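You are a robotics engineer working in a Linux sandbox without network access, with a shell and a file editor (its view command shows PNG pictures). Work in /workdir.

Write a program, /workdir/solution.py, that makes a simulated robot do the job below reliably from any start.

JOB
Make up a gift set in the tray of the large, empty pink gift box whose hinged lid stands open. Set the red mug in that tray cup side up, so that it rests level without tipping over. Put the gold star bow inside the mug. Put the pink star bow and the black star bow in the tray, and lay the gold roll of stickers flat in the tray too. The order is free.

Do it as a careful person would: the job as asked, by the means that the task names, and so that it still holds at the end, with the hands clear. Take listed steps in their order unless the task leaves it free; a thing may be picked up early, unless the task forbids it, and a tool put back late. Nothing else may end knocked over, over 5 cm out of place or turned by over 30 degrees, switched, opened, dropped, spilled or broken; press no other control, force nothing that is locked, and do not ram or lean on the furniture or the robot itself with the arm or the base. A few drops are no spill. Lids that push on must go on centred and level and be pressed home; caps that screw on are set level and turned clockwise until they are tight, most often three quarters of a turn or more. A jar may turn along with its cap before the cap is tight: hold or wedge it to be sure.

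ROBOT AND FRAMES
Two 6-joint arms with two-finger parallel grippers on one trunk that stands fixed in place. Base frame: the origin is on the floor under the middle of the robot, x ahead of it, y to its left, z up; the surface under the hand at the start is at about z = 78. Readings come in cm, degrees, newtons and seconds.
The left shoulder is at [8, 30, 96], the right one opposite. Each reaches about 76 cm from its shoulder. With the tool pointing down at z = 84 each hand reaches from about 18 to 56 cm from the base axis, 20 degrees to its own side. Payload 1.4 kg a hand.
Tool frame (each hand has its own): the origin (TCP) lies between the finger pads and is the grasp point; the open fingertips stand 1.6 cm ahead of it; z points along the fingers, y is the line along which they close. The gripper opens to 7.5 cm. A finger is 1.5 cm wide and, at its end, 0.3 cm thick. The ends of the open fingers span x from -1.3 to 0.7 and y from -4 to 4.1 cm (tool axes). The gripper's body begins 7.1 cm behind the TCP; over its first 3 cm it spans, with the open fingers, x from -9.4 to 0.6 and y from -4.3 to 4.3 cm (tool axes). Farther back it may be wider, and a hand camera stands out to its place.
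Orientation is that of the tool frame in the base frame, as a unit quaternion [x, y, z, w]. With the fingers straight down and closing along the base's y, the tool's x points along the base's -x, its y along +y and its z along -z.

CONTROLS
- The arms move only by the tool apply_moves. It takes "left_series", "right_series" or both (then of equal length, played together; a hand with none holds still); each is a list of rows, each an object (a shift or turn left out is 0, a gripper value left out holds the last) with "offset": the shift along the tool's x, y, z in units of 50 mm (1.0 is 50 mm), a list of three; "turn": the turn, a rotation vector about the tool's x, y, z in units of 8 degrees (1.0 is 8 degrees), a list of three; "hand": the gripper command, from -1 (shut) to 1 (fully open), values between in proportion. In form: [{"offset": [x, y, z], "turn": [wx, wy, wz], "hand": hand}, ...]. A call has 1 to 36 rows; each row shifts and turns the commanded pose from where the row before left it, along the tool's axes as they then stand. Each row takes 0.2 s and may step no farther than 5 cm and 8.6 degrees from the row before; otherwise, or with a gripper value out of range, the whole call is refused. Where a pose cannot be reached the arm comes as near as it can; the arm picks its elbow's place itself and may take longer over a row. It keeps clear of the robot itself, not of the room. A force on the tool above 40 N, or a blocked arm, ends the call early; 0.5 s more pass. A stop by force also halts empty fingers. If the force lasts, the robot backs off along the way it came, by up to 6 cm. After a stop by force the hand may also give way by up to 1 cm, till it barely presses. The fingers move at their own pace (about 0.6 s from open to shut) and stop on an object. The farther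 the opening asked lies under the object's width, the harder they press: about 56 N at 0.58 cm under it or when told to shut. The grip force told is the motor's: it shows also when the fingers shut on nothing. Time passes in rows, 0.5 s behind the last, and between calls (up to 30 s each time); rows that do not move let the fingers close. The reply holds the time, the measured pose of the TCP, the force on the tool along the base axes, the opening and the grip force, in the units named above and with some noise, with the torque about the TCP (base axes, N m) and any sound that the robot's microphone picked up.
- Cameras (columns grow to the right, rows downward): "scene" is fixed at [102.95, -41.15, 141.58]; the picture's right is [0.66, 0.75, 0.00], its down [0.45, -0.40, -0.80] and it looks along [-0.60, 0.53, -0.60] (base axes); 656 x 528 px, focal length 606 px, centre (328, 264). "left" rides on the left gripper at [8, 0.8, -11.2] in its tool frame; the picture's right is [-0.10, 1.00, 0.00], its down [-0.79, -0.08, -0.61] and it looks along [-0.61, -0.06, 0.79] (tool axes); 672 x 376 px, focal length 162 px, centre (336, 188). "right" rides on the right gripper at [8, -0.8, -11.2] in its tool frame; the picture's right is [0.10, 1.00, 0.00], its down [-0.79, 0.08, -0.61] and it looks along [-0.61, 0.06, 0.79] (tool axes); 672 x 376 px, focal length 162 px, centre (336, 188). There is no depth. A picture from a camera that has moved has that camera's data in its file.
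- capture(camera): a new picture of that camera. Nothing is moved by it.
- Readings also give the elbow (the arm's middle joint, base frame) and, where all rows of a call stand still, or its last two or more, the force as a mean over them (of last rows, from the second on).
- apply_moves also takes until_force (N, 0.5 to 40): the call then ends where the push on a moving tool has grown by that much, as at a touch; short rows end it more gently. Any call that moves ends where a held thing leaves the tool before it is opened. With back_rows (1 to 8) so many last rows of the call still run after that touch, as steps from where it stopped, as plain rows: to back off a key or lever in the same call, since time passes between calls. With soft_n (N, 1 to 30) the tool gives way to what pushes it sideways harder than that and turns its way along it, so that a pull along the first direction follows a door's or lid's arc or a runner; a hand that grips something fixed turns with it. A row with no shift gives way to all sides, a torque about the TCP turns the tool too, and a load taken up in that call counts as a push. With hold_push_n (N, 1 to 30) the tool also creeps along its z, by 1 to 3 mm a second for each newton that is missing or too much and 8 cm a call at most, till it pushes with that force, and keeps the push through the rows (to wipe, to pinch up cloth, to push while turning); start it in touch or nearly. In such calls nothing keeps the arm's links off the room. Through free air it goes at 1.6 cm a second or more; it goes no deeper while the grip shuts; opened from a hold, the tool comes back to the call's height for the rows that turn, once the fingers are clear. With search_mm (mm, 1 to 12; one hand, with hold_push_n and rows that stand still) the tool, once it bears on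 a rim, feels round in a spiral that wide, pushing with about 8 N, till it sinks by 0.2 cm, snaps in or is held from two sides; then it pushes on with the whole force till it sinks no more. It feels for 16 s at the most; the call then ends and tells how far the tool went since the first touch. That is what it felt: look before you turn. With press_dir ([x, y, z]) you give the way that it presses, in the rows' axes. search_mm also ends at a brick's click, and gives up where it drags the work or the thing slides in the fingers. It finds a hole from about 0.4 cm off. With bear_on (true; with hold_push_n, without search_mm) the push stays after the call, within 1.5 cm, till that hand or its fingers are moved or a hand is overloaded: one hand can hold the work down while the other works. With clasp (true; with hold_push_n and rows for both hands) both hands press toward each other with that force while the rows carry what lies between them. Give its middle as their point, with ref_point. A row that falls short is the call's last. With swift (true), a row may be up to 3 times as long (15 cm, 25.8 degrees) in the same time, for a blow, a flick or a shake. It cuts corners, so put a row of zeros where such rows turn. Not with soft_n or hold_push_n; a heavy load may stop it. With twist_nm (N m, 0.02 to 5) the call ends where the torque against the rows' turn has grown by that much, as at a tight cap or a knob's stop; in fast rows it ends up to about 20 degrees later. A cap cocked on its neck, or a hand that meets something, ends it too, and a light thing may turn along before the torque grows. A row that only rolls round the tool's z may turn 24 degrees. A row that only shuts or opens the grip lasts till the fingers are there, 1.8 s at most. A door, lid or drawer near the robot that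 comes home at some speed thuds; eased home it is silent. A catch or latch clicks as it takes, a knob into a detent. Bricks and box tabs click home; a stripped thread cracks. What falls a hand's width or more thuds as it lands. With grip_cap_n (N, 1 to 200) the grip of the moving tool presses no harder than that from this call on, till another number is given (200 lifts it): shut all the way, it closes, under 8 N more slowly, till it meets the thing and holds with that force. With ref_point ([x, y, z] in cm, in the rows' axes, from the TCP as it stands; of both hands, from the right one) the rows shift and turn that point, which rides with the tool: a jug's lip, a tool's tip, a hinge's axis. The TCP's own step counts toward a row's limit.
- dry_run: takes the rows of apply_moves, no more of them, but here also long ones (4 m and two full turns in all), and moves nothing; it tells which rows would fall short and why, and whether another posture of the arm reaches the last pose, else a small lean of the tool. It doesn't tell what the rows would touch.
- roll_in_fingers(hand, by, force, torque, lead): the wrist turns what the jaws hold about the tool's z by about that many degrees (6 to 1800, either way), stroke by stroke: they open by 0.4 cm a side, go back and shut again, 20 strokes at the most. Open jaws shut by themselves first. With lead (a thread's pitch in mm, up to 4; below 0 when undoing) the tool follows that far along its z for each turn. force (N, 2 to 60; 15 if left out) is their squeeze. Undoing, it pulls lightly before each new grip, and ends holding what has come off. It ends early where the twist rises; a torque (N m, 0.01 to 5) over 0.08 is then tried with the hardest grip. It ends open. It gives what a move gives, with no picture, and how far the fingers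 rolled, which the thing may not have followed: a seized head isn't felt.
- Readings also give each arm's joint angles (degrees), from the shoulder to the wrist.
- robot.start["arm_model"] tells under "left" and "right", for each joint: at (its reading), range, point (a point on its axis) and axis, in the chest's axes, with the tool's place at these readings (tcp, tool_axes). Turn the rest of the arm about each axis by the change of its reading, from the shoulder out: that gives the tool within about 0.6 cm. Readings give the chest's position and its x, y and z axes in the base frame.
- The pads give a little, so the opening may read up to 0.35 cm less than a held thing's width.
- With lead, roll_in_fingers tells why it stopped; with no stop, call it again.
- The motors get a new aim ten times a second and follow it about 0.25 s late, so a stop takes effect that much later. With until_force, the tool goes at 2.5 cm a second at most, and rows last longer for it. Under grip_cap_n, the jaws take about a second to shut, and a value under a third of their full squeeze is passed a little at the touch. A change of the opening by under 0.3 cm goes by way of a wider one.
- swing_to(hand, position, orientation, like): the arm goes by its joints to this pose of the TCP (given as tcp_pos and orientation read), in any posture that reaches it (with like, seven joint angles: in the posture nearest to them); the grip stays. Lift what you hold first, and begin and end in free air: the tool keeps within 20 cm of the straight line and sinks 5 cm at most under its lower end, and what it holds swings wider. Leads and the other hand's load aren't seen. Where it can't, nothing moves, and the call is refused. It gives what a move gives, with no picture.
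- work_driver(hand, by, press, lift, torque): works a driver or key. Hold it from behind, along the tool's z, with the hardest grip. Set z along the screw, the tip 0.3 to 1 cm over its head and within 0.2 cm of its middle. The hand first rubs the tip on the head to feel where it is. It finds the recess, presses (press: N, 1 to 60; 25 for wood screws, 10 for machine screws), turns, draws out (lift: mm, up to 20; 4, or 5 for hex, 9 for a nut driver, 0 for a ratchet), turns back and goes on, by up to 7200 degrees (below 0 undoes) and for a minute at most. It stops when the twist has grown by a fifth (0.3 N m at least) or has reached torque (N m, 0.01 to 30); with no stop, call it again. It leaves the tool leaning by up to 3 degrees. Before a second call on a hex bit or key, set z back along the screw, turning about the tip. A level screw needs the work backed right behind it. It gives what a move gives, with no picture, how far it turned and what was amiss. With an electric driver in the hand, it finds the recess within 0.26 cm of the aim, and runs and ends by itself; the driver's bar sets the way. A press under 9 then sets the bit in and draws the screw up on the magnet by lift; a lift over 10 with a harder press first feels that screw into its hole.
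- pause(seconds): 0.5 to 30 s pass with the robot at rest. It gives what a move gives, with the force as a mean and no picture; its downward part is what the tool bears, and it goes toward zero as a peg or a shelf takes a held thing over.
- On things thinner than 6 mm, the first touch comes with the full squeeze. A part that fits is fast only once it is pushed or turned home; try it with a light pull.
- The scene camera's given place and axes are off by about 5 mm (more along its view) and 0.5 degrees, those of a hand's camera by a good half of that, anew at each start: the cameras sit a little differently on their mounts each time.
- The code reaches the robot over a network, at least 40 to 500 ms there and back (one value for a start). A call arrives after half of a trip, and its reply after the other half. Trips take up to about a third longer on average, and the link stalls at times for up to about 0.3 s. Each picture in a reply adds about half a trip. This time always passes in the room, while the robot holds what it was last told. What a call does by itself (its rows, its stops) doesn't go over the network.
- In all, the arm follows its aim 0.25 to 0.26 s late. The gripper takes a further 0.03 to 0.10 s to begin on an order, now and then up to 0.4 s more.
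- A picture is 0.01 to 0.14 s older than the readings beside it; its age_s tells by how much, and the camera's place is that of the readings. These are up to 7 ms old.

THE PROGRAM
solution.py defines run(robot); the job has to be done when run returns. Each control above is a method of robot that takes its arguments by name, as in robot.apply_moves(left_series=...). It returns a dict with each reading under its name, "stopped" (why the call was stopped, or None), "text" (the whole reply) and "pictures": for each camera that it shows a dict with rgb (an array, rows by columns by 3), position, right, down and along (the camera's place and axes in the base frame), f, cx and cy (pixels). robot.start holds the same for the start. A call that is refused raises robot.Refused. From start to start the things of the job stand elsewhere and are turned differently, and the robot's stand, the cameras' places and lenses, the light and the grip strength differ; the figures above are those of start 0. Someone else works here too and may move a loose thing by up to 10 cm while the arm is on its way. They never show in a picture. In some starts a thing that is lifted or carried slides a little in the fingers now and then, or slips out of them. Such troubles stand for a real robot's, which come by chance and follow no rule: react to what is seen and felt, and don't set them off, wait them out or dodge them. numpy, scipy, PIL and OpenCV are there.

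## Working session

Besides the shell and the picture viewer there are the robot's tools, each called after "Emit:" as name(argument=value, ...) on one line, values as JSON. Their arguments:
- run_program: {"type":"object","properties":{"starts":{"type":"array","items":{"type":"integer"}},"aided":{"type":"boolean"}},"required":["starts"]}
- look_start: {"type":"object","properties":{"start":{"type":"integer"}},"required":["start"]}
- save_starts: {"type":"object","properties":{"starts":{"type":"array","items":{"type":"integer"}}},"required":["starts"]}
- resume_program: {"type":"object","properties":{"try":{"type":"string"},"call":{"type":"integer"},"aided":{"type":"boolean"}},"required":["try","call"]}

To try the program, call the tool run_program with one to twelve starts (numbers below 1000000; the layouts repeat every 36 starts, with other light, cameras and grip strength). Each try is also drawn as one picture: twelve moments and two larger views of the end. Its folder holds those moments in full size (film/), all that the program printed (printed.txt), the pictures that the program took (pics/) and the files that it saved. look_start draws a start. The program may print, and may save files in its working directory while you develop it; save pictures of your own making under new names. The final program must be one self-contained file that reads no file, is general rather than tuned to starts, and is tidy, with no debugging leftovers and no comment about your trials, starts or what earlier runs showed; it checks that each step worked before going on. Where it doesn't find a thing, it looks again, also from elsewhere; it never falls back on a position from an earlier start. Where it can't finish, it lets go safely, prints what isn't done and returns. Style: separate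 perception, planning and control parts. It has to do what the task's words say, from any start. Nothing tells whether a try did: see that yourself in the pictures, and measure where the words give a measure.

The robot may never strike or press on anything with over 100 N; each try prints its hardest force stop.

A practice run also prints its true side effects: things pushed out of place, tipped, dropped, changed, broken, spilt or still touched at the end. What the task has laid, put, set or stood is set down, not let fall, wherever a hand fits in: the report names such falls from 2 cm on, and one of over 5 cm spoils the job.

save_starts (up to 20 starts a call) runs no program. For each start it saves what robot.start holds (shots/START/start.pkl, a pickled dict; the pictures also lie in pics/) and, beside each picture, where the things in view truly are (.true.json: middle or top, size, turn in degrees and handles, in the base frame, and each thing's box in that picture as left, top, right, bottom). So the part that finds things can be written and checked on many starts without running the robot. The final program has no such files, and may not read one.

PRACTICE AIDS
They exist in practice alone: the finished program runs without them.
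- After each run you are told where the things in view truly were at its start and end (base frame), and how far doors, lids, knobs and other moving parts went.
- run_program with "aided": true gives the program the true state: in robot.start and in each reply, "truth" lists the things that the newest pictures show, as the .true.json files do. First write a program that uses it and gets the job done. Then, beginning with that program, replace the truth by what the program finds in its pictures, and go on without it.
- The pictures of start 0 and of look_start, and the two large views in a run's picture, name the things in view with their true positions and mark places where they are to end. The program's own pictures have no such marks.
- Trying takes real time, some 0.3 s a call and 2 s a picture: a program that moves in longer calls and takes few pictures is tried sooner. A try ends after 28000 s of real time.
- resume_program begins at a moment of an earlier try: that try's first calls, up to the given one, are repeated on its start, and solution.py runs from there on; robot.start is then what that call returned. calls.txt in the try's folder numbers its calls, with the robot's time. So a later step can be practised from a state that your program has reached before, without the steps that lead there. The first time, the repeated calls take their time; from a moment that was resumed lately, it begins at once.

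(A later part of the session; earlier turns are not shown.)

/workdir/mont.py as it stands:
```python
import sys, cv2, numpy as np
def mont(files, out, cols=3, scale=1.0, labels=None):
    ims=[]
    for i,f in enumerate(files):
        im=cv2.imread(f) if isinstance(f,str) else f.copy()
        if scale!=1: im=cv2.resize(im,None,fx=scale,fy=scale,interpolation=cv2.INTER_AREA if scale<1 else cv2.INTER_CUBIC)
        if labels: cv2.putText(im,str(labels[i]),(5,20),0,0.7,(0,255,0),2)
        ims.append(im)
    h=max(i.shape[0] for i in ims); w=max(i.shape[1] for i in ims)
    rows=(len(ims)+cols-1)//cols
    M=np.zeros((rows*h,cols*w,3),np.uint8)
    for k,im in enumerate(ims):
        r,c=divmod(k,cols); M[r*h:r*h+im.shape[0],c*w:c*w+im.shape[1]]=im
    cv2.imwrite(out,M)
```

View /workdir/v/s2.png

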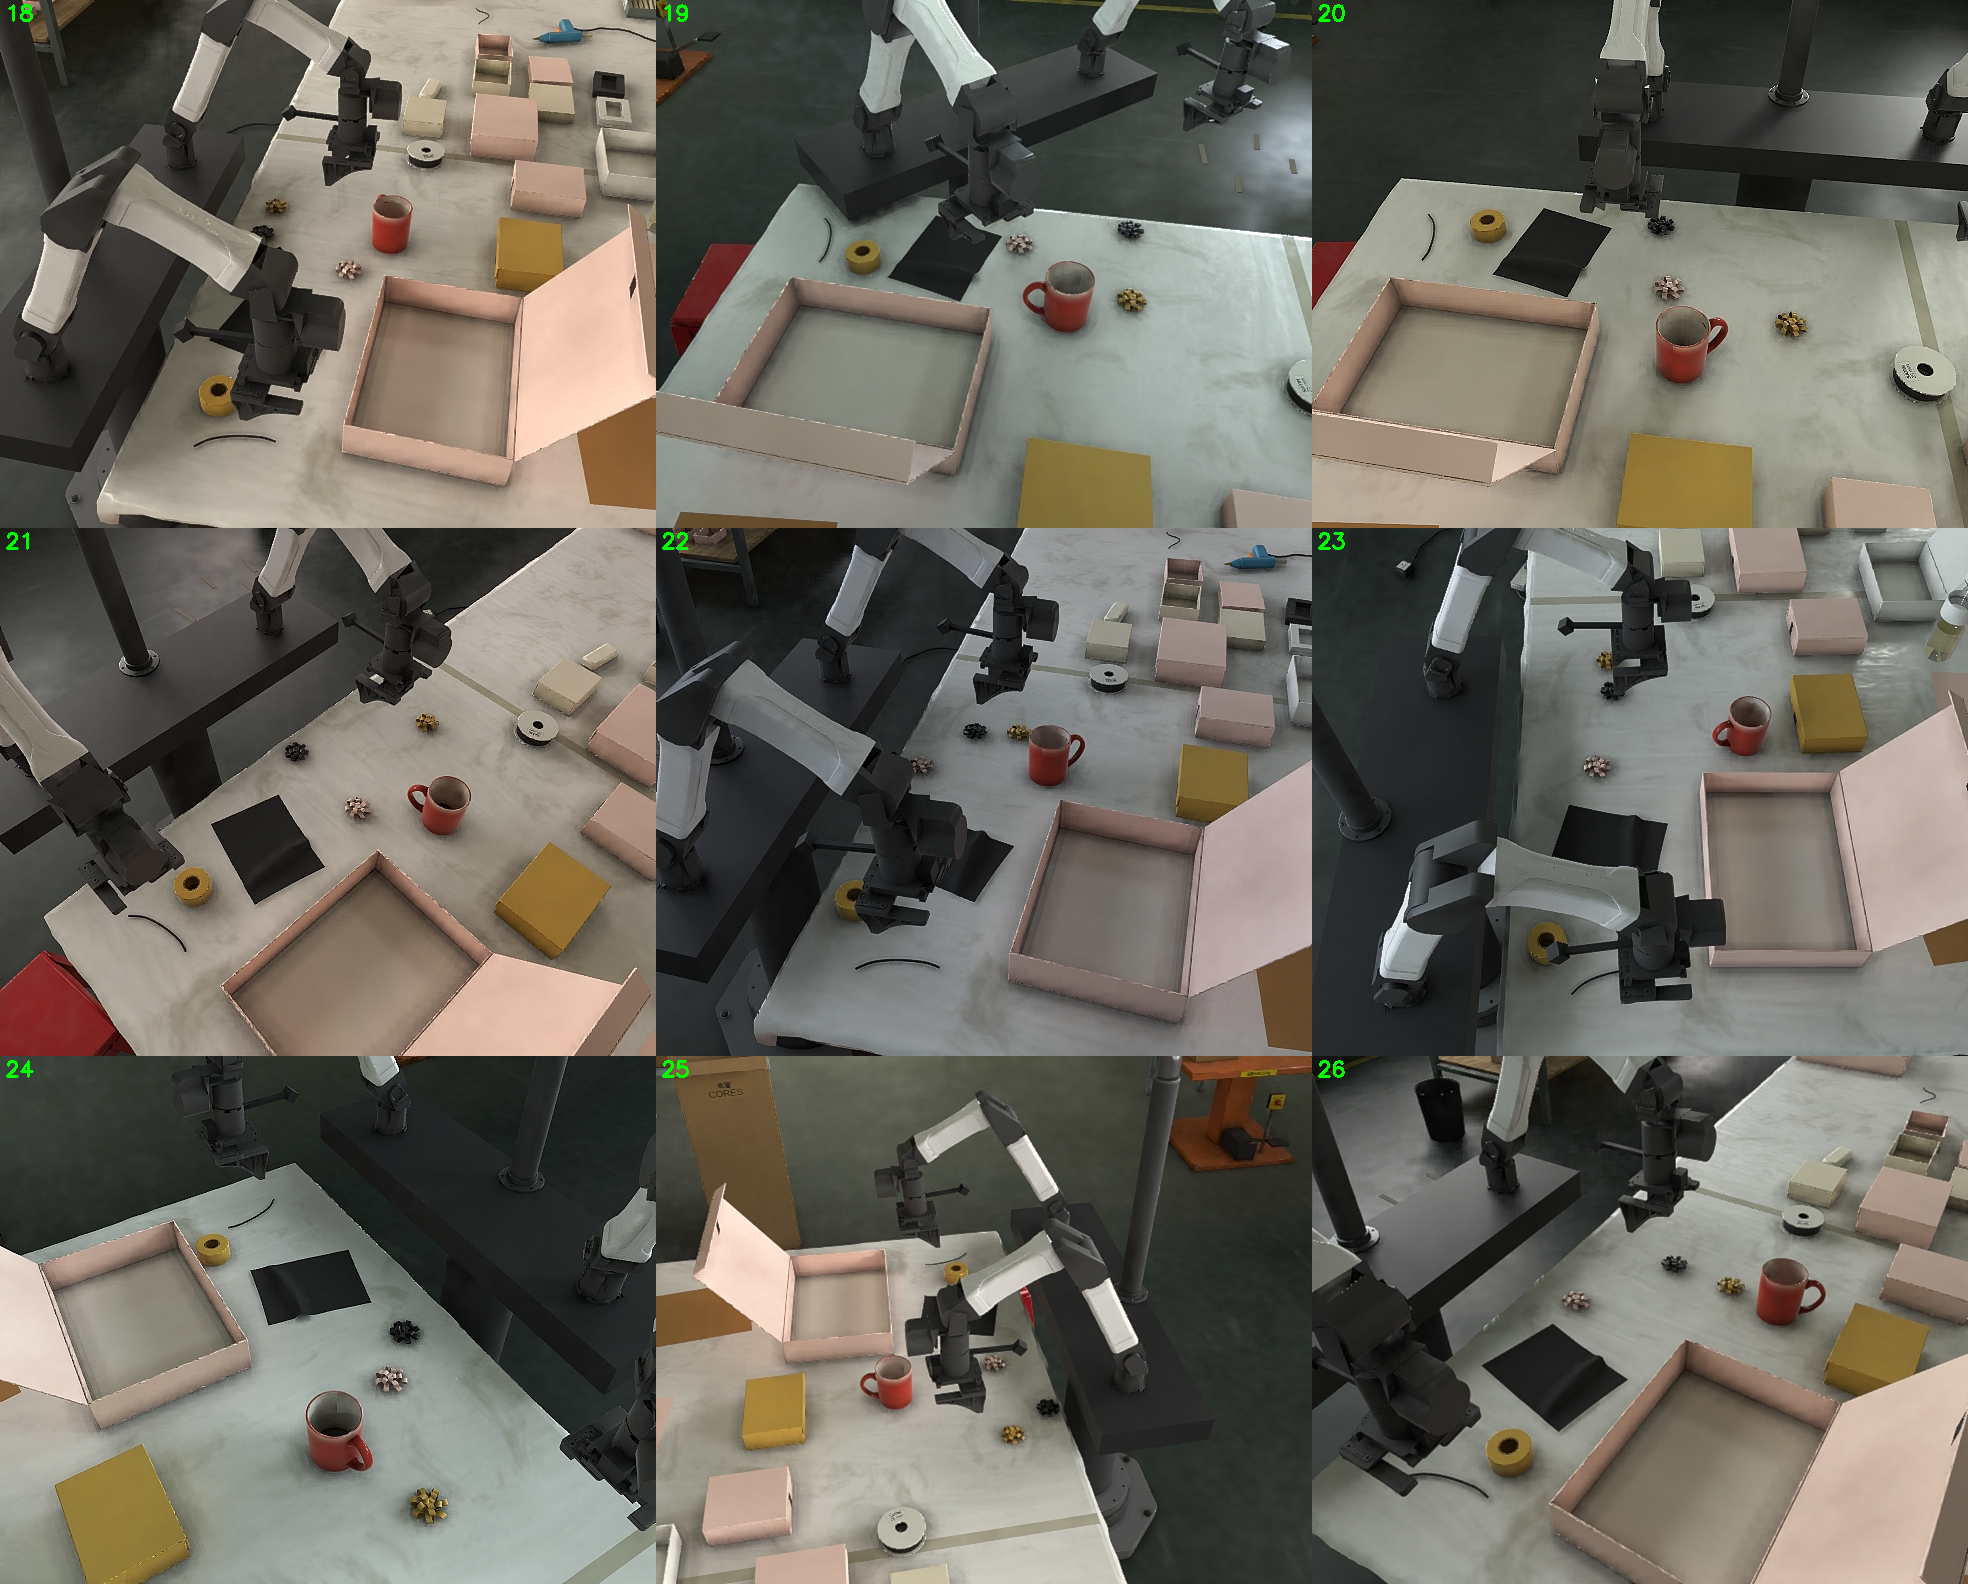

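View /workdir/v/s3.png

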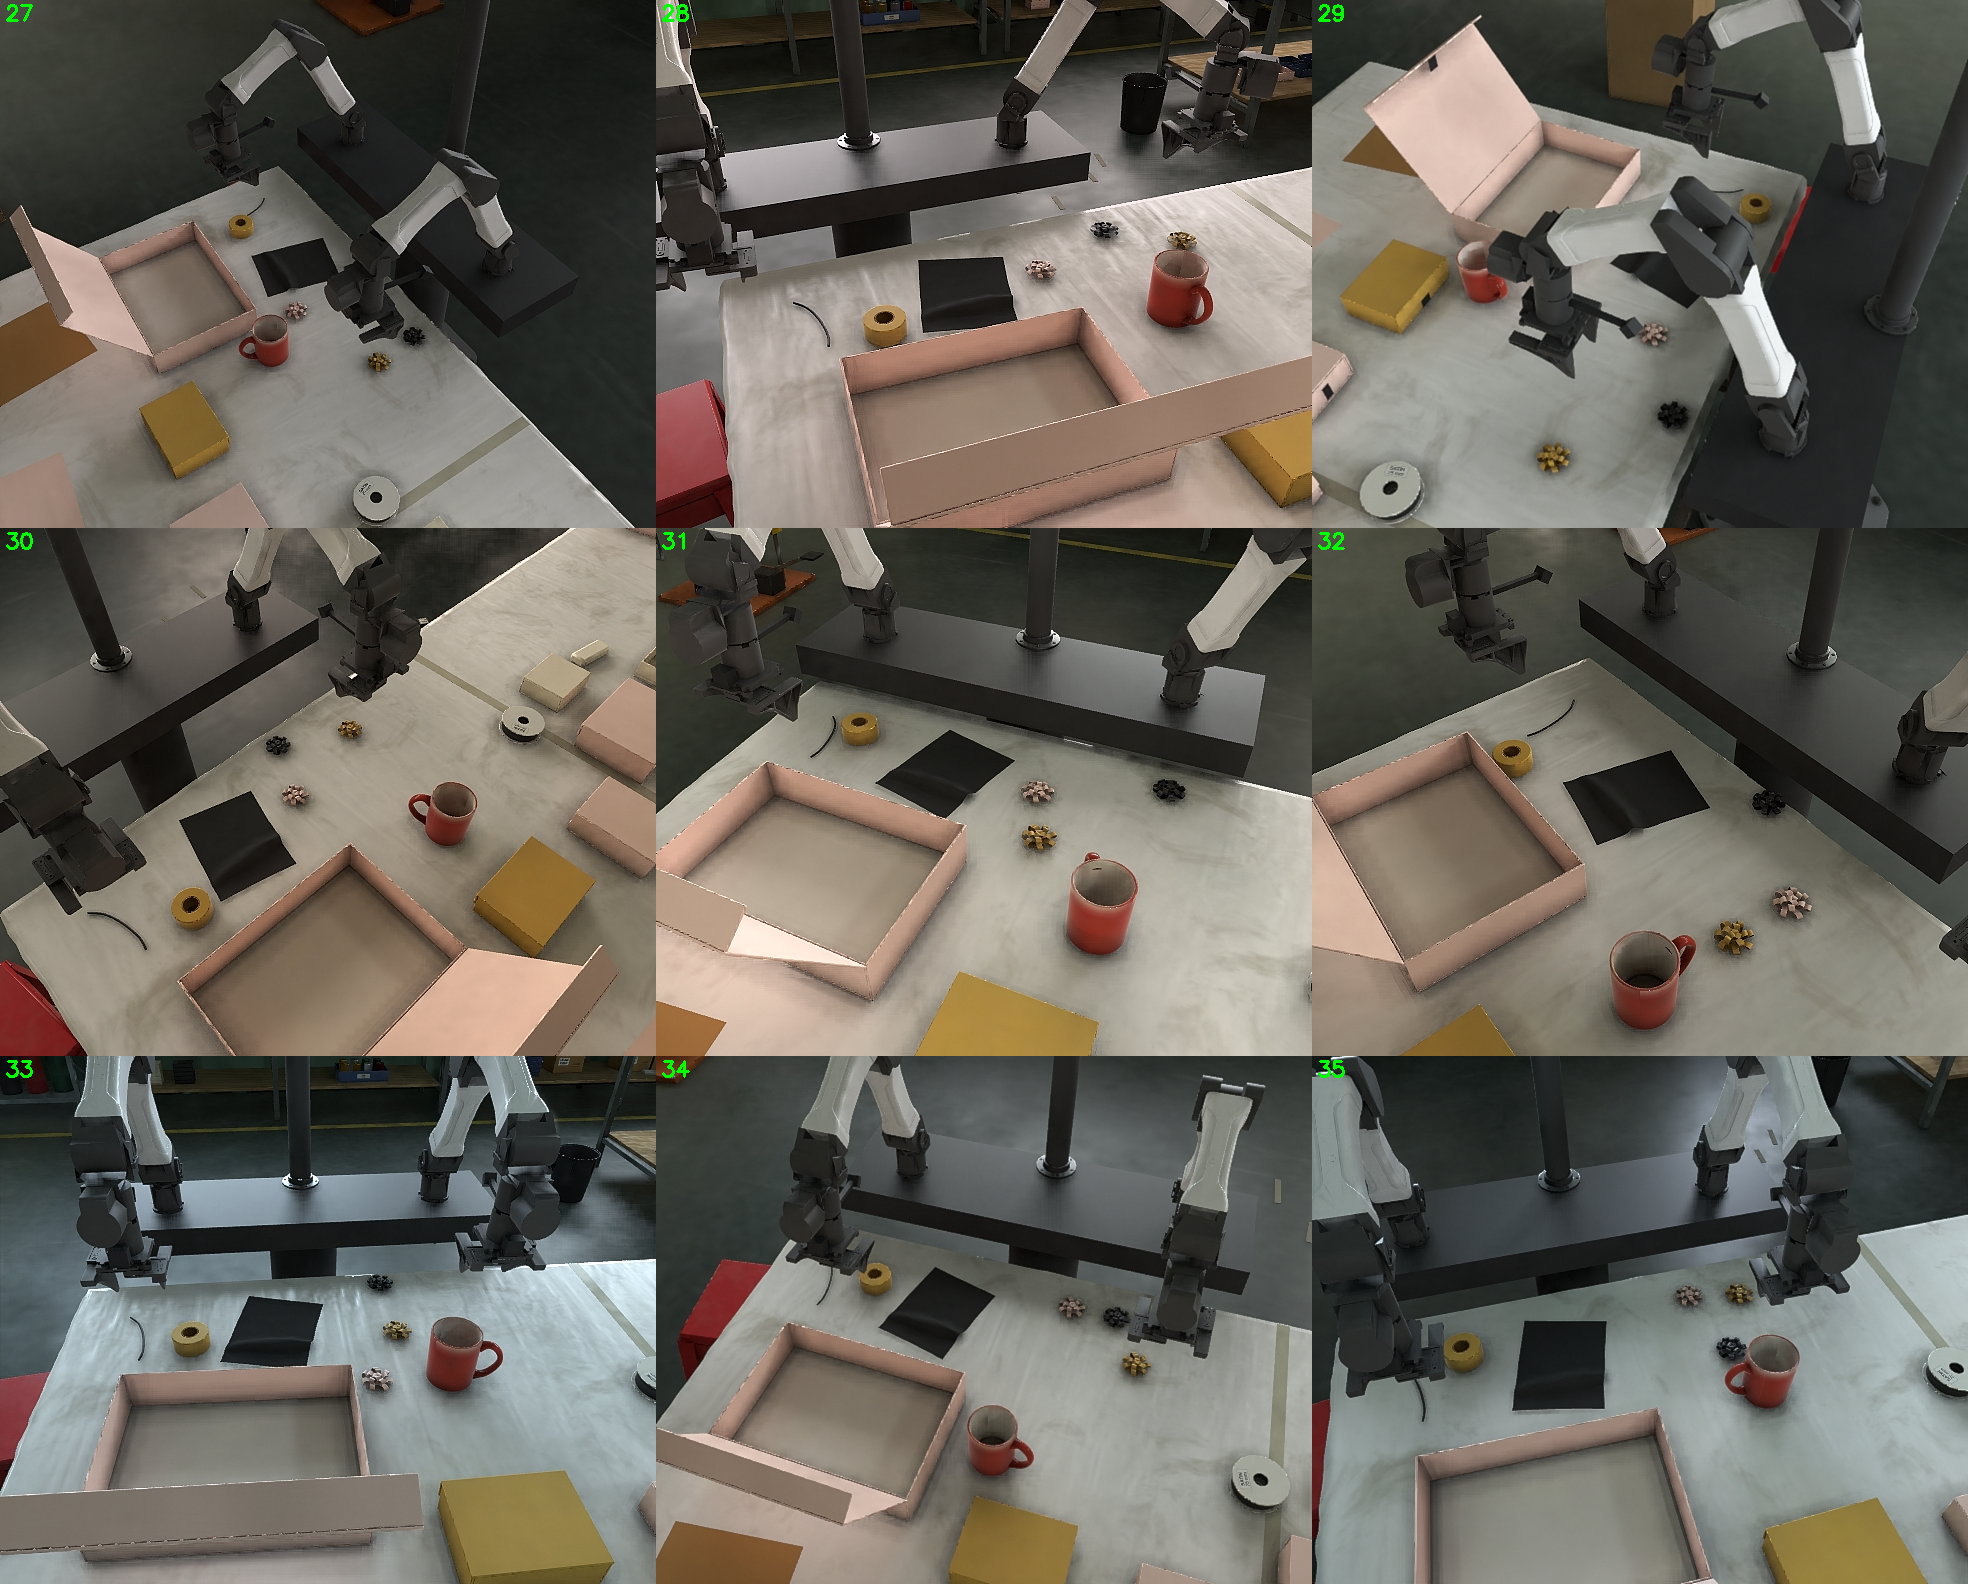

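```bash
cd /workdir; python3 -c "
from mont import *
def crop(i,x,y,s=90):
    im=cv2.imread(f'shots/{i}/pics/000_scene.png'); im=np.pad(im,((s,s),(s,s),(0,0)))
    c=im[y:y+2*s,x:x+2*s].astype(float)/255
    return (c**0.55*255).astype(np.uint8)
mont([crop(11,330,95),crop(6,230,70),crop(32,160,85),crop(29,245,310),crop(33,530,170),crop(18,270,360)],'v/a.png',3,3.0)
"
```

```text
(no output)
```

View /workdir/v/a.png

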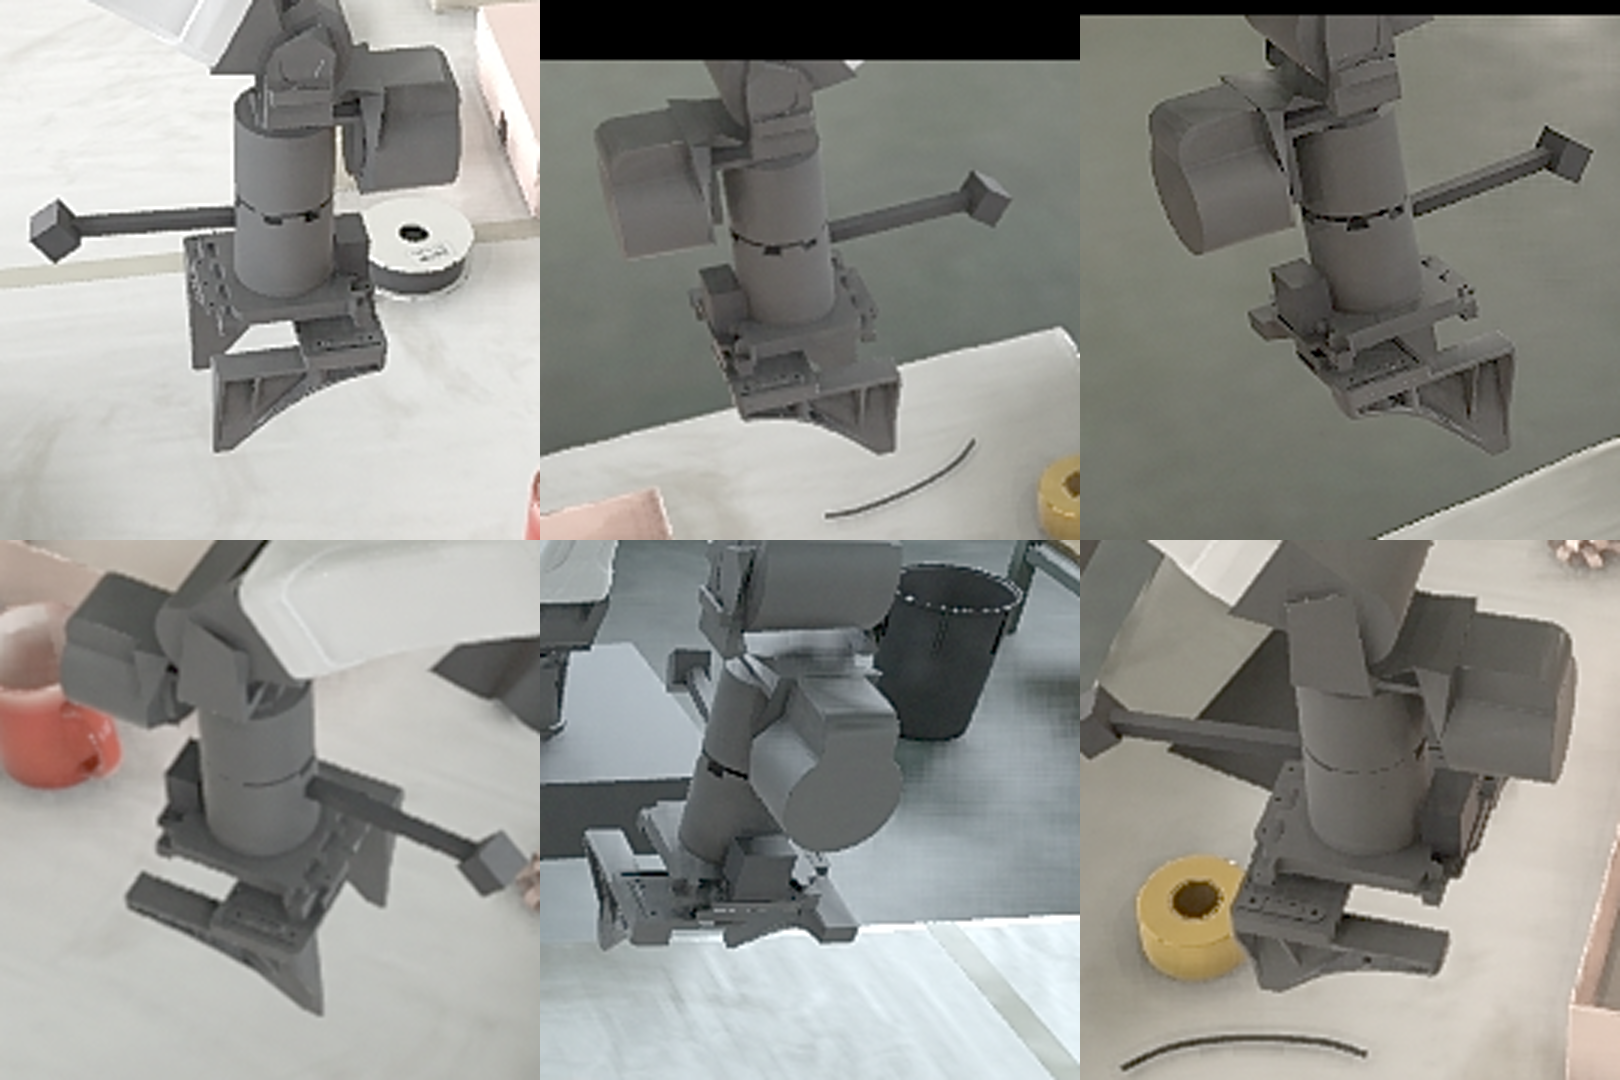

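```bash
cd /workdir; cat > devlib.py <<'E'
import numpy as np, time, pickle
from scipy.spatial.transform import Rotation as Rot
def pose_of(r,s):
    return np.array(r[s+'_tcp_pos'],float), Rot.from_quat(r[s+'_orientation']).as_matrix()
DOWN=np.diag([-1.,1,-1])
def ori(yaw,tilt,roll=0):
    return Rot.from_euler('z',yaw,degrees=True).as_matrix()@Rot.from_euler('y',-tilt,degrees=True).as_matrix()@DOWN@Rot.from_euler('z',roll,degrees=True).as_matrix()
def rows_to(p0,R0,p1,R1,step=4.0,turn=7.5,hand=None,nmin=1):
    rv=Rot.from_matrix(R0.T@R1).as_rotvec()
    n=max(nmin,int(np.ceil(np.linalg.norm(p1-p0)/step)),int(np.ceil(np.degrees(np.linalg.norm(rv))/turn)))
    rows=[];R=R0
    for i in range(n):
        r={'offset':(R.T@(p1-p0)/n/5).tolist(),'turn':(np.degrees(rv)/n/8).tolist()}
        if hand is not None: r['hand']=hand
        rows.append(r); R=R@Rot.from_rotvec(rv/n).as_matrix()
    return rows
class H:
    def __init__(s,robot,side):
        s.robot=robot;s.side=side;s.p,s.R=pose_of(robot.start,side)
    def go(s,p,R=None,step=4.0,hand=None,nmin=1,tag='',**kw):
        R=s.R if R is None else R; p=np.array(p,float)
        rows=rows_to(s.p,s.R,p,R,step=step,hand=hand,nmin=nmin)
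        for i in range(0,len(rows),36):
            r=s.robot.apply_moves(**{s.side+'_series':rows[i:i+36]},**kw)
        s.p,s.R=p,R
        q,Q=pose_of(r,s.side)
        print(tag,s.side,'t',r['t'],'cmd',np.round(p,2),'err',np.round(q-p,2),'rot',np.round(np.degrees(Rot.from_matrix(Q@R.T).as_rotvec()),1),'F',r[s.side+'_ft_force'],'w',r[s.side+'_grip_width'],r[s.side+'_grasp_force'],'stop',r['stopped'],list(r.get('pictures',{})))
        return r
E
cat > solution.py <<'E'
import sys; sys.path.insert(0,'/workdir')
E
cat devlib.py > solution.py; cat >> solution.py <<'E'
def run(robot):
    print([a for a in dir(robot) if not a.startswith('_')])
    print(list(robot.start))
    h=H(robot,'right')
    log=[]
    t=time.time()
    r=h.go([45,-30,105]); print(r['text'], time.time()-t, list(r))
    r=h.go(h.p); r=h.go(h.p)
    print(robot.dry_run(right_series=rows_to(h.p,h.R,np.array([75,-30,90.]),h.R))['text'])
    for p,R,hand in [([68,-22,112],ori(0,90,0),1),([68,-22,112],ori(0,90,45),1),([68,-22,112],ori(0,90,-45),1),([68,-22,112],ori(0,90,-90),1),([68,-22,112],ori(0,90,-90),-1),([62,-10,112],ori(45,90,-45),-1),([62,-10,112],ori(45,90,45),-1),([62,-10,112],ori(45,90,45),1)]:
        r=h.go(p,R,hand=hand,nmin=4)
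        t=time.time()
        c=robot.capture(camera='scene'); print('cap',time.time()-t,c['t'],list(c))
        log.append(c)
    c=robot.capture(camera='right'); log.append(c)
    print(c['text'])
    pickle.dump(log,open('log.pkl','wb'))
E
```

```text
(no output)
```

Emit:
run_program(starts=[0], aided=true)

```text
start 0: the program crashed; ended at 6 s after 6 calls; force stops 0; side effects: none; picture: runs/003_start0/film.png
truly, at the start (base frame, cm): mug middle [60.0, 21.9, 82.7], turned 25.0 degrees; pink large magnetic gift box tray top [72.0, -9.0, 78.2], turned -92.0 degrees; star bow middle [40.2, 42.5, 78.9], turned 168.0 degrees; star bow middle [32.6, 16.4, 78.9], turned -68.0 degrees; star bow middle [30.4, 27.0, 78.9], turned 9.0 degrees; seal sticker roll middle [49.4, -18.6, 79.5], turned -152.0 degrees; cord offcut middle [41.9, -27.0, 78.2]; black rag middle [42.4, -3.0, 78.2]; ribbon spool middle [63.0, 59.0, 79.4], turned -164.0 degrees; large magnetic gift box middle [72.0, -9.0, 81.5], turned -92.0 degrees; gold magnetic gift box ribbon tab middle [80.8, 25.0, 79.3], turned to 0.0 degrees (shut -150.0, open 150.0)
truly, at the end (base frame, cm): mug middle [60.0, 21.9, 82.7], turned 25.0 degrees; pink large magnetic gift box tray top [72.0, -9.0, 78.2], turned -92.0 degrees; star bow middle [40.2, 42.5, 78.9], turned 168.0 degrees; star bow middle [32.6, 16.4, 78.9], turned -68.0 degrees; star bow middle [30.4, 27.0, 78.9], turned 9.0 degrees; seal sticker roll middle [49.4, -18.6, 79.5], turned -152.0 degrees; large magnetic gift box middle [72.0, -9.0, 81.5], turned -92.0 degrees; pink large magnetic gift box lid middle [92.7, -9.7, 96.8], turned to 125.0 degrees (shut 0.0, open 125.0); pink large magnetic gift box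 ribbon tab middle [96.3, -9.8, 106.4], turned to -124.6 degrees (shut -150.0, open 150.0); black rag middle [42.4, -3.0, 78.2]; cord offcut middle [41.9, -27.0, 78.2]; ribbon spool middle [63.0, 59.0, 79.4], turned -164.0 degrees
truly, parts that move: gold magnetic gift box ribbon tab turns from -150 (shut) to 150 (open) degrees: 0 at the start, 0 to 0 on the way, 0 at the end; pink large magnetic gift box lid turns from 0 (shut) to 125 (open) degrees: 125 at the start, 125 to 125 on the way, 125 at the end; pink large magnetic gift box ribbon tab turns from -150 (shut) to 150 (open) degrees: -124.6 at the start, -124.6 to -124.6 on the way, -124.6 at the end
.04 -5.86] rot [-0.  -0.5  0.1] F [-1.5, -1.0, -0.4] w 7.51 0.0 stop None []
t: 1.4
left_tcp_pos: [39.77, 30.08, 88.53]
left_orientation: [0.003, 1.0, 0.003, 0.003]
left_ft_force: [-0.8, 0.3, -0.3]
left_moment: [0.01, -0.01, 0.01]
left_grip_width: 7.49
left_grasp_force: 0.2
left_joint angles: [0.1, 26.6, 0.0, 93.3, 59.8, 90.3, -0.3]
left_elbow: [19.89, 30.19, 119.57]
right_tcp_pos: [43.36, -29.96, 99.14]
right_orientation: [-0.001, 1.0, -0.004, 0.007]
right_ft_force: [-1.5, -1.0, -0.4]
right_moment: [-0.01, -0.04, 0.01]
right_grip_width: 7.51
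right_grasp_force: 0.0
right_joint angles: [0.3, 34.0, 0.0, 57.5, 87.7, 90.5, 0.1]
right_elbow: [22.77, -29.7, 117.98]
right hand out of reach, approached as far as the arm can: row 4 (row 4: joint 4 at its end (1 is at the shoulder); short by 2.7 cm and 0.0 degrees)
right joints allow a turn about the tool's z of: [120.0, -120.0]
chest position: [-0.0, 0.02, 95.98]
chest axes: [[1.0, 0.0, 0.0], [0.0, 1.0, 0.0], [0.0, 0.0, 1.0]] 2.0934834480285645 ['stopped', 'text', 't', 'left_tcp_pos', 'left_orientation', 'left_ft_force', 'left_moment', 'left_grip_width', 'left_grasp_force', 'left_joint angles', 'left_elbow', 'right_tcp_pos', 'right_orientation', 'right_ft_force', 'right_moment', 'right_grip_width', 'right_grasp_force', 'right_joint angles', 'right_elbow', 'right hand out of reach, approached as far as the arm can', "right joints allow a turn about the tool's z of", 'chest position', 'chest axes', 'truth', 'pictures']
 right t 2.2 cmd [ 45. -30. 105.] err [-1.64  0.04 -5.87] rot [-0.  -0.5  0.1] F [-5.8, -0.3, -2.5] w 7.51 0.1 stop None []
 right t 3.2 cmd [ 45. -30. 105.] err [-1.64  0.04 -5.87] rot [-0.  -0.5  0.1] F [-4.8, -0.5, -2.9] w 7.51 0.0 stop None []
right hand would fall short: row 1, 2, 3, 4, 5, 6, 7, 8, 9 (row 1: joint 4 at its end (1 is at the shoulder); short by 2.3 cm and 0.0 degrees; no clear posture reaches the last pose from here)
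 right t 6.2 cmd [ 68. -22. 112.] err [-1.99 -0.38 -5.25] rot [ 0.2 -0.2 -0.1] F [-1.7, -1.0, 3.0] w 7.51 0.0 stop None []
Traceback (most recent call last):
  File "solution.py", line 41, in run
    c=robot.capture(camera='scene'); print('cap',time.time()-t,c['t'],list(c))
                                                               ~^^^^^
KeyError: 't'
```

```bash
cd /workdir; cat >> devlib.py <<'E'
def ik(side,p,R):
    sg=1 if side=='left' else -1
    W=p+R@np.array([-4.4,0,-16.65])
    d=W[:2]-np.array([6,30*sg]); a=np.arctan2(d[1],d[0])
    M=Rot.from_euler('z',-a).as_matrix()@R@DOWN
    pit,q5,q6=Rot.from_matrix(M).as_euler('YXZ',degrees=True)
    P=np.radians(180+pit)
    u=np.hypot(*d)-2-7.38*np.sin(P); z=W[2]-96-7.38*np.cos(P)
    L1,L2=26.4,25.21; D=np.hypot(u,z)
    c=(D*D-L1*L1-L2*L2)/(2*L1*L2)
    if abs(c)>1: return None,D
    e=np.arccos(c); q2=np.degrees(np.arctan2(u,z)-np.arctan2(L2*np.sin(e),L1+L2*c)); q3=np.degrees(e)+13.77
    return np.array([-sg*np.degrees(a),q2,q3,180+pit-q2-q3,90+sg*q5,sg*q6]),D
E
python3 -c "
from devlib import *
for i in [0,28,31,32,24]:
  s=pickle.load(open(f'shots/{i}/start.pkl','rb'))
  for side in ['left','right']:
    print(np.round(ik(side,*pose_of(s,side))[0],1), s[side+'_joint angles'], s[side+'_tcp_pos'])
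for p,R in [([68,-22,112],ori(0,90,0)),([68,-22,112],ori(0,90,45)),([62,-10,112],ori(45,90,45))]: print(ik('right',np.array(p),R))
"
cat devlib.py > solution.py; cat >> solution.py <<'E'
def run(robot):
    h=H(robot,'right')
    log=[]
    r=h.go([50,-28,100],ori(0,40)); r=h.go(h.p); r=h.go(h.p)
    for p,R,hand in [([68,-22,112],ori(0,90,0),1),([68,-22,112],ori(0,90,45),1),([68,-22,112],ori(0,90,-45),1),([68,-22,112],ori(0,90,-90),1),([68,-22,112],ori(0,90,-90),-1),([66,-10,112],ori(45,90,-45),-1),([66,-10,112],ori(45,90,45),-1),([66,-10,112],ori(45,90,45),1),([66,-10,112],ori(45,90,-45),1)]:
        r=h.go(p,R,hand=hand,nmin=4); print(r['right_joint angles'],np.round(ik('right',*pose_of(r,'right'))[0],1))
        t=time.time()
        c=robot.capture(camera='scene'); print('cap',time.time()-t,list(c))
        log.append((r,c))
    c=robot.capture(camera='right'); log.append((r,c))
    print(c['text'])
    pickle.dump(log,open('log.pkl','wb'))
E
```

```text
[ 0.1 26.6 93.4 59.7 90.3 -0.3] [0.1, 26.6, 0.0, 93.3, 59.8, 90.3, -0.3] [39.77, 30.09, 88.53]
[-0.3 26.8 93.3 59.6 90.5 -0.3] [-0.3, 26.8, 0.0, 93.2, 59.7, 90.5, -0.3] [39.84, -30.33, 88.44]
[-53.3  26.6  94.3  59.3  90.3 -53.3] [-53.3, 26.6, 0.0, 94.2, 59.3, 90.3, -53.3] [24.15, 60.42, 88.2]
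[ 0.2 26.9 93.1 59.7 89.5 -0.2] [0.2, 26.8, 0.0, 93.2, 59.7, 89.5, -0.2] [39.84, -29.76, 88.44]
[-44.9  26.9  92.2  59.9  90.7 -44.7] [-44.9, 26.9, 0.0, 92.1, 60.0, 90.6, -44.8] [28.84, 57.41, 88.83]
[-0.2 26.8 93.3 59.8 90.2 -0.3] [-0.2, 26.8, 0.0, 93.3, 59.9, 90.2, -0.3] [39.75, -30.2, 88.45]
[-48.6  27.1  92.7  59.6  90.3 -48.4] [-48.6, 27.0, 0.0, 92.8, 59.6, 90.4, -48.4] [26.95, 58.91, 88.48]
[-0.2 26.9 93.2 59.9 90.2 -0.2] [-0.2, 26.8, 0.0, 93.3, 59.9, 90.2, -0.3] [39.73, -30.23, 88.42]
[-45.7  27.   92.2  59.9  90.5 -45.7] [-45.7, 27.0, 0.0, 92.3, 59.9, 90.5, -45.6] [28.48, 57.75, 88.74]
[-0.3 26.9 93.3 60.6 89.5 -0.3] [-0.2, 26.9, 0.0, 93.3, 60.6, 89.6, -0.3] [39.38, -30.04, 88.44]
(array([ 1.00043761e+01,  2.62448779e+01,  8.49974287e+01, -2.12423066e+01,
        1.00004376e+02,  6.36110936e-15]), np.float64(41.962659903500104))
(array([  6.15272537,  25.72608618,  88.72377617, -24.44986235,
        96.15272537,  45.        ]), np.float64(40.96403529670188))
(array([  7.39623789,  28.41641167,  84.73149076, -23.14790243,
        52.39623789,  45.        ]), np.float64(42.03224673736133))
```

Emit:
run_program(starts=[0], aided=true)

```text
start 0: the program ran to its end; ended at 27 s after 22 calls; force stops 0; side effects: none; picture: runs/004_start0/film.png
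truly, at the start (base frame, cm): mug middle [60.0, 21.9, 82.7], turned 25.0 degrees; pink large magnetic gift box tray top [72.0, -9.0, 78.2], turned -92.0 degrees; star bow middle [40.2, 42.5, 78.9], turned 168.0 degrees; star bow middle [32.6, 16.4, 78.9], turned -68.0 degrees; star bow middle [30.4, 27.0, 78.9], turned 9.0 degrees; seal sticker roll middle [49.4, -18.6, 79.5], turned -152.0 degrees; cord offcut middle [41.9, -27.0, 78.2]; black rag middle [42.4, -3.0, 78.2]; ribbon spool middle [63.0, 59.0, 79.4], turned -164.0 degrees; large magnetic gift box middle [72.0, -9.0, 81.5], turned -92.0 degrees; gold magnetic gift box ribbon tab middle [80.8, 25.0, 79.3], turned to 0.0 degrees (shut -150.0, open 150.0)
truly, at the end (base frame, cm): mug middle [60.0, 21.9, 82.7], turned 25.0 degrees; pink large magnetic gift box tray top [72.0, -9.0, 78.2], turned -92.0 degrees; star bow middle [40.2, 42.5, 78.9], turned 168.0 degrees; star bow middle [32.6, 16.4, 78.9], turned -68.0 degrees; star bow middle [30.4, 27.0, 78.9], turned 9.0 degrees; seal sticker roll middle [49.4, -18.6, 79.5], turned -152.0 degrees; pink large magnetic gift box lid middle [92.7, -9.7, 96.8], turned to 125.0 degrees (shut 0.0, open 125.0); large magnetic gift box middle [72.0, -9.0, 81.5], turned -92.0 degrees; black rag middle [42.4, -3.0, 78.2]; ribbon spool middle [63.0, 59.0, 79.4], turned -164.0 degrees; gold magnetic gift box ribbon tab middle [80.8, 25.0, 79.3], turned to 0.0 degrees (shut -150.0, open 150.0); cord offcut middle [41.9, -27.0, 78.2]
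truly, parts that move: gold magnetic gift box ribbon tab turns from -150 (shut) to 150 (open) degrees: 0 at the start, 0 to 0 on the way, 0 at the end; pink large magnetic gift box lid turns from 0 (shut) to 125 (open) degrees: 125 at the start, 125 to 125 on the way, 125 at the end
]
 right t 5.6 cmd [ 68. -22. 112.] err [-0.49  0.04  0.23] rot [ 0.2  0.5 -0.1] F [-5.2, -1.0, 0.0] w 7.51 0.0 stop None []
[10.1, 25.1, 0.0, 85.7, -20.4, 100.2, 0.3] [ 10.2  25.1  85.6 -20.3 100.2   0.3]
cap 1.417393445968628 ['stopped', 'text', 'taken', 'truth', 'pictures']
 right t 7.7 cmd [ 68. -22. 112.] err [-0.14  0.1   0.6 ] rot [-0.3 -0.1 -0.2] F [0.6, 0.1, 2.9] w 7.51 0.1 stop None []
[6.4, 25.2, 0.0, 88.1, -23.3, 96.6, 44.7] [  6.4  25.2  88.2 -23.4  96.6  44.7]
cap 1.2394416332244873 ['stopped', 'text', 'taken', 'truth', 'pictures']
 right t 11.1 cmd [ 68. -22. 112.] err [-0.23 -0.14  0.82] rot [ 0.5 -0.5  0.3] F [1.0, 0.7, 2.8] w 7.51 0.1 stop None []
[13.5, 27.1, 0.0, 85.2, -22.8, 103.3, -44.6] [ 13.5  27.2  85.1 -22.8 103.3 -44.6]
cap 1.2603213787078857 ['stopped', 'text', 'taken', 'truth', 'pictures']
 right t 13.1 cmd [ 68. -22. 112.] err [-0.01 -0.16  0.75] rot [ 0.3 -0.3  0. ] F [5.3, 0.4, 1.7] w 7.51 0.1 stop None []
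[15.1, 29.8, 0.0, 88.4, -28.7, 105.1, -89.7] [ 15.1  29.9  88.2 -28.5 105.1 -89.7]
cap 1.2296545505523682 ['stopped', 'text', 'taken', 'truth', 'pictures']
 right t 15.2 cmd [ 68. -22. 112.] err [-0.01 -0.14  0.71] rot [ 0.5 -0.5  0. ] F [0.8, 0.3, 1.7] w 0.0 42.1 stop None []
[15.1, 29.9, 0.0, 88.4, -28.8, 105.1, -89.7] [ 15.1  30.   88.3 -28.8 105.1 -89.7]
cap 1.2718570232391357 ['stopped', 'text', 'taken', 'truth', 'pictures']
 right t 17.8 cmd [ 66. -10. 112.] err [-0.35  0.19  0.06] rot [-0.5 -0.2 -0.2] F [1.2, 0.6, 0.3] w 0.0 42.0 stop None []
[13.2, 28.4, 0.0, 84.3, -22.5, 58.4, -45.6] [ 13.2  28.5  84.3 -22.6  58.4 -45.6]
cap 1.3058829307556152 ['stopped', 'text', 'taken', 'truth', 'pictures']
 right t 21.1 cmd [ 66. -10. 112.] err [-0.21  0.15  0.18] rot [-0.2 -0.2 -0.1] F [-6.4, 0.0, -3.6] w 0.0 42.0 stop None []
[7.1, 37.4, 0.0, 70.2, -17.6, 52.1, 44.7] [  7.1  37.4  70.2 -17.6  52.2  44.7]
cap 1.2376737594604492 ['stopped', 'text', 'taken', 'truth', 'pictures']
 right t 23.8 cmd [ 66. -10. 112.] err [-0.2   0.21  0.18] rot [-0.2 -0.3 -0. ] F [0.3, 0.3, -0.2] w 7.48 0.0 stop None []
[7.1, 37.4, 0.0, 70.2, -17.6, 52.1, 44.7] [  7.1  37.5  70.1 -17.7  52.1  44.7]
cap 1.3148770332336426 ['stopped', 'text', 'taken', 'truth', 'pictures']
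 right t 27.0 cmd [ 66. -10. 112.] err [ 0.36 -0.11 -0.97] rot [-0.   1.3  0. ] F [0.0, -0.3, -1.1] w 7.48 0.0 stop None []
[12.5, 30.3, 0.0, 83.0, -22.3, 57.5, -44.6] [ 12.5  30.4  82.9 -22.1  57.5 -44.7]
cap 1.254004716873169 ['stopped', 'text', 'taken', 'truth', 'pictures']
taken
```

```bash
cd /workdir; ls runs/004_start0 runs/004_start0/pics; cat runs/004_start0/calls.txt | head -5; cat >> devlib.py <<'E'
def proj(c,P):
    d=np.asarray(P,float)-c['position']; z=d@c['along']
    return np.stack([c['cx']+c['f']*(d@c['right'])/z,c['cy']+c['f']*(d@c['down'])/z],-1)
def ray(c,uv):
    uv=np.asarray(uv,float)
    return c['along']+((uv[...,0:1]-c['cx'])*c['right']+(uv[...,1:2]-c['cy'])*c['down'])/c['f']
E
python3 -c "
from devlib import *; from mont import *
L=pickle.load(open('runs/004_start0/log.pkl','rb'))
ims=[]
for r,c in L[:9]:
    c=c['pictures']['scene']; p,R=pose_of(r,'right')
    im=((c['rgb'][...,::-1]/255.)**0.6*255).astype(np.uint8).copy()
    u=proj(c,p); cv2.circle(im,tuple(np.int32(u)),3,(0,0,255),-1)
    ims.append(im)
mont(ims,'v/a.png',3,0.8,list(range(9)))
"
```

```text
runs/004_start0:
calls.txt
film
film.png
log.pkl
pics
printed.txt
solution.py

runs/004_start0/pics:
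000_left.json
000_left.png
000_right.json
000_right.png
000_scene.json
000_scene.png
006_scene.json
006_scene.png
008_scene.json
008_scene.png
010_scene.json
010_scene.png
012_scene.json
012_scene.png
014_scene.json
014_scene.png
016_scene.json
016_scene.png
018_scene.json
018_scene.png
020_scene.json
020_scene.png
022_scene.json
022_scene.png
023_right.json
023_right.png
1 1.8 s apply_moves
2 2.6 s apply_moves
3 3.5 s apply_moves
4 5.6 s apply_moves
5 5.7 s capture
```

View /workdir/v/a.png

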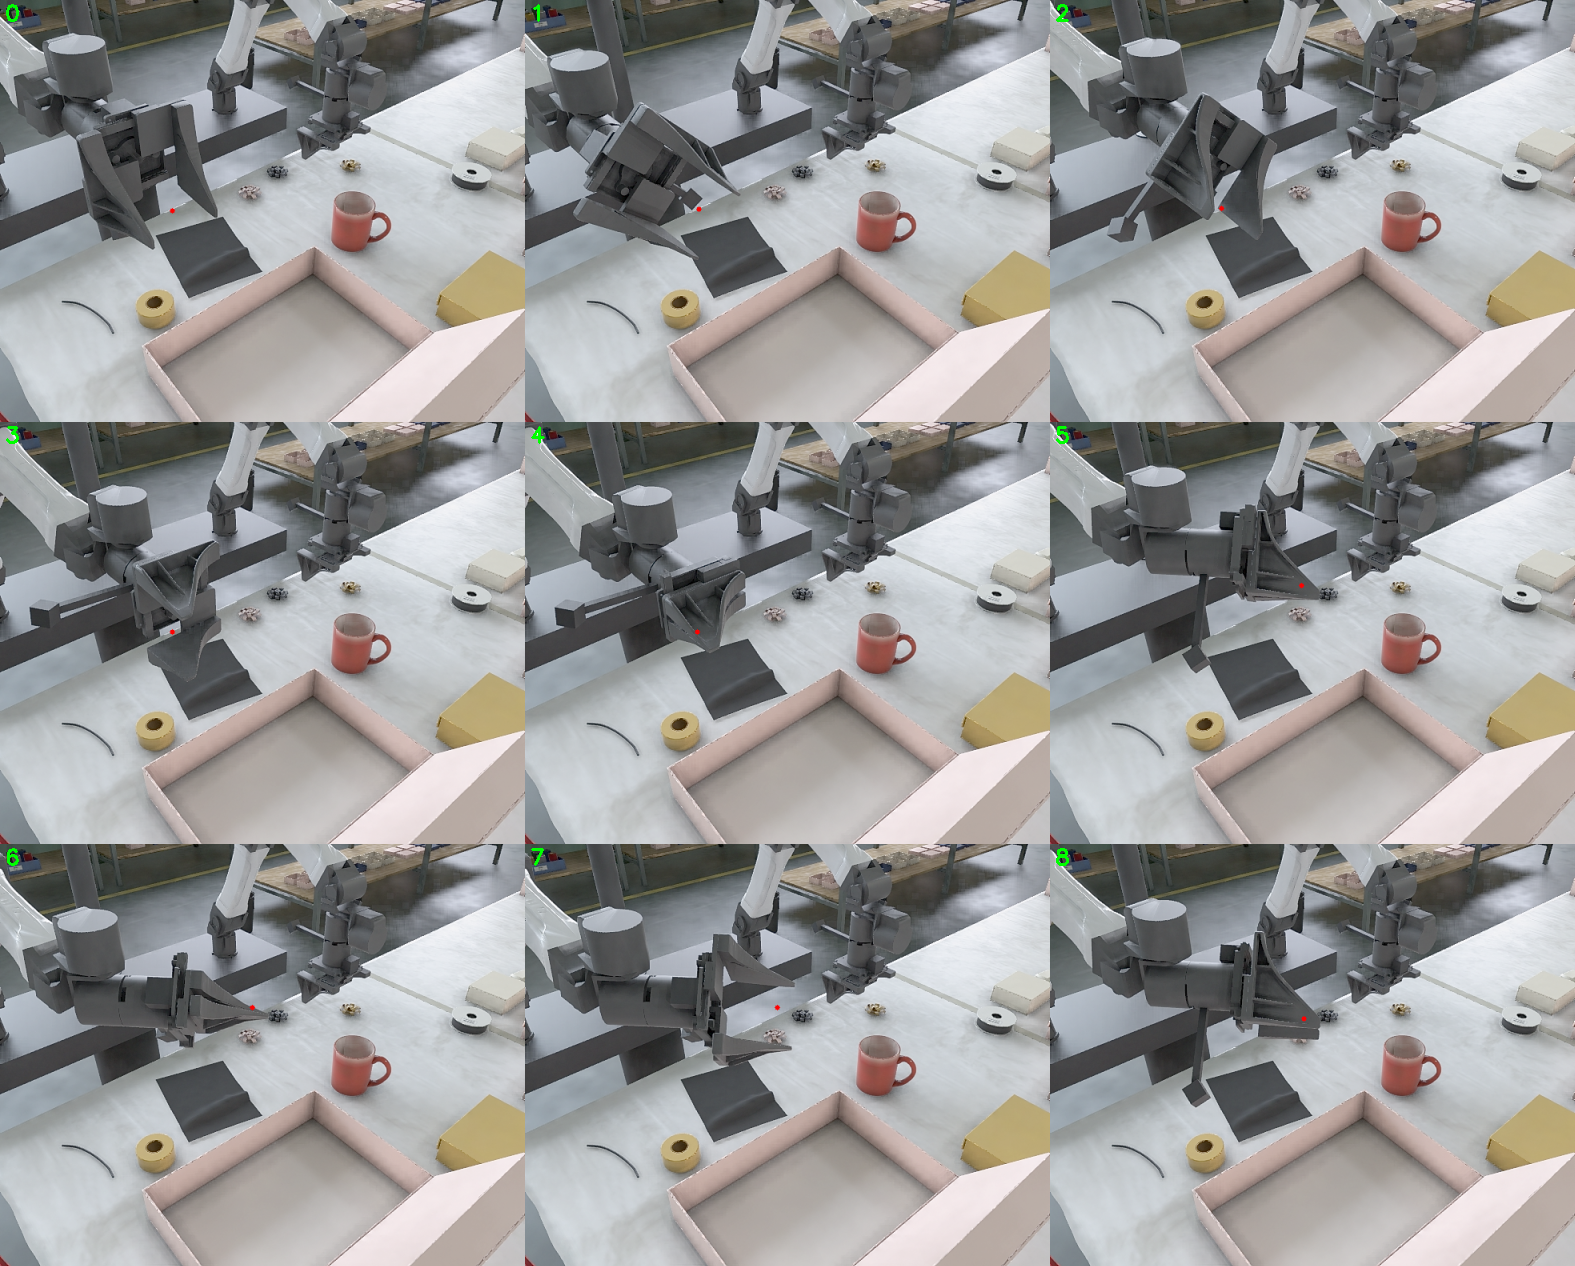

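```bash
cd /workdir; python3 -c "
from devlib import *; from mont import *
L=pickle.load(open('runs/004_start0/log.pkl','rb'))
ims=[]
for k,ax,off in [(5,0,0),(6,1,-2)]:
    r,c=L[k]; c=c['pictures']['scene']; p,R=pose_of(r,'right')
    s=30
    A,Z=np.meshgrid(np.arange(-14,12,1/s),np.arange(-26,5,1/s))
    P=np.zeros(A.shape+(3,)); P[...,ax]=A; P[...,2]=Z; P[...,1-ax]=off
    u=proj(c,P@R.T+p).astype(np.float32)
    im=((c['rgb'][...,::-1]/255.)**0.5*255).astype(np.uint8).copy()
    w=cv2.remap(im,u[...,0],u[...,1],cv2.INTER_CUBIC)
    for a in range(-14,12,2):
        cv2.line(w,((a+14)*s,0),((a+14)*s,2000),(0,0,255) if a==0 else (0,160,0),1); cv2.putText(w,str(a),((a+14)*s+2,12),0,0.45,(0,255,255),1)
    for z in range(-26,5,2):
        cv2.line(w,(0,(z+26)*s),(2000,(z+26)*s),(0,0,255) if z==0 else (0,160,0),1); cv2.putText(w,str(z),(2,(z+26)*s-2),0,0.45,(0,255,255),1)
    ims.append(w)
mont(ims,'v/a.png',2)
"
```

```text
(no output)
```

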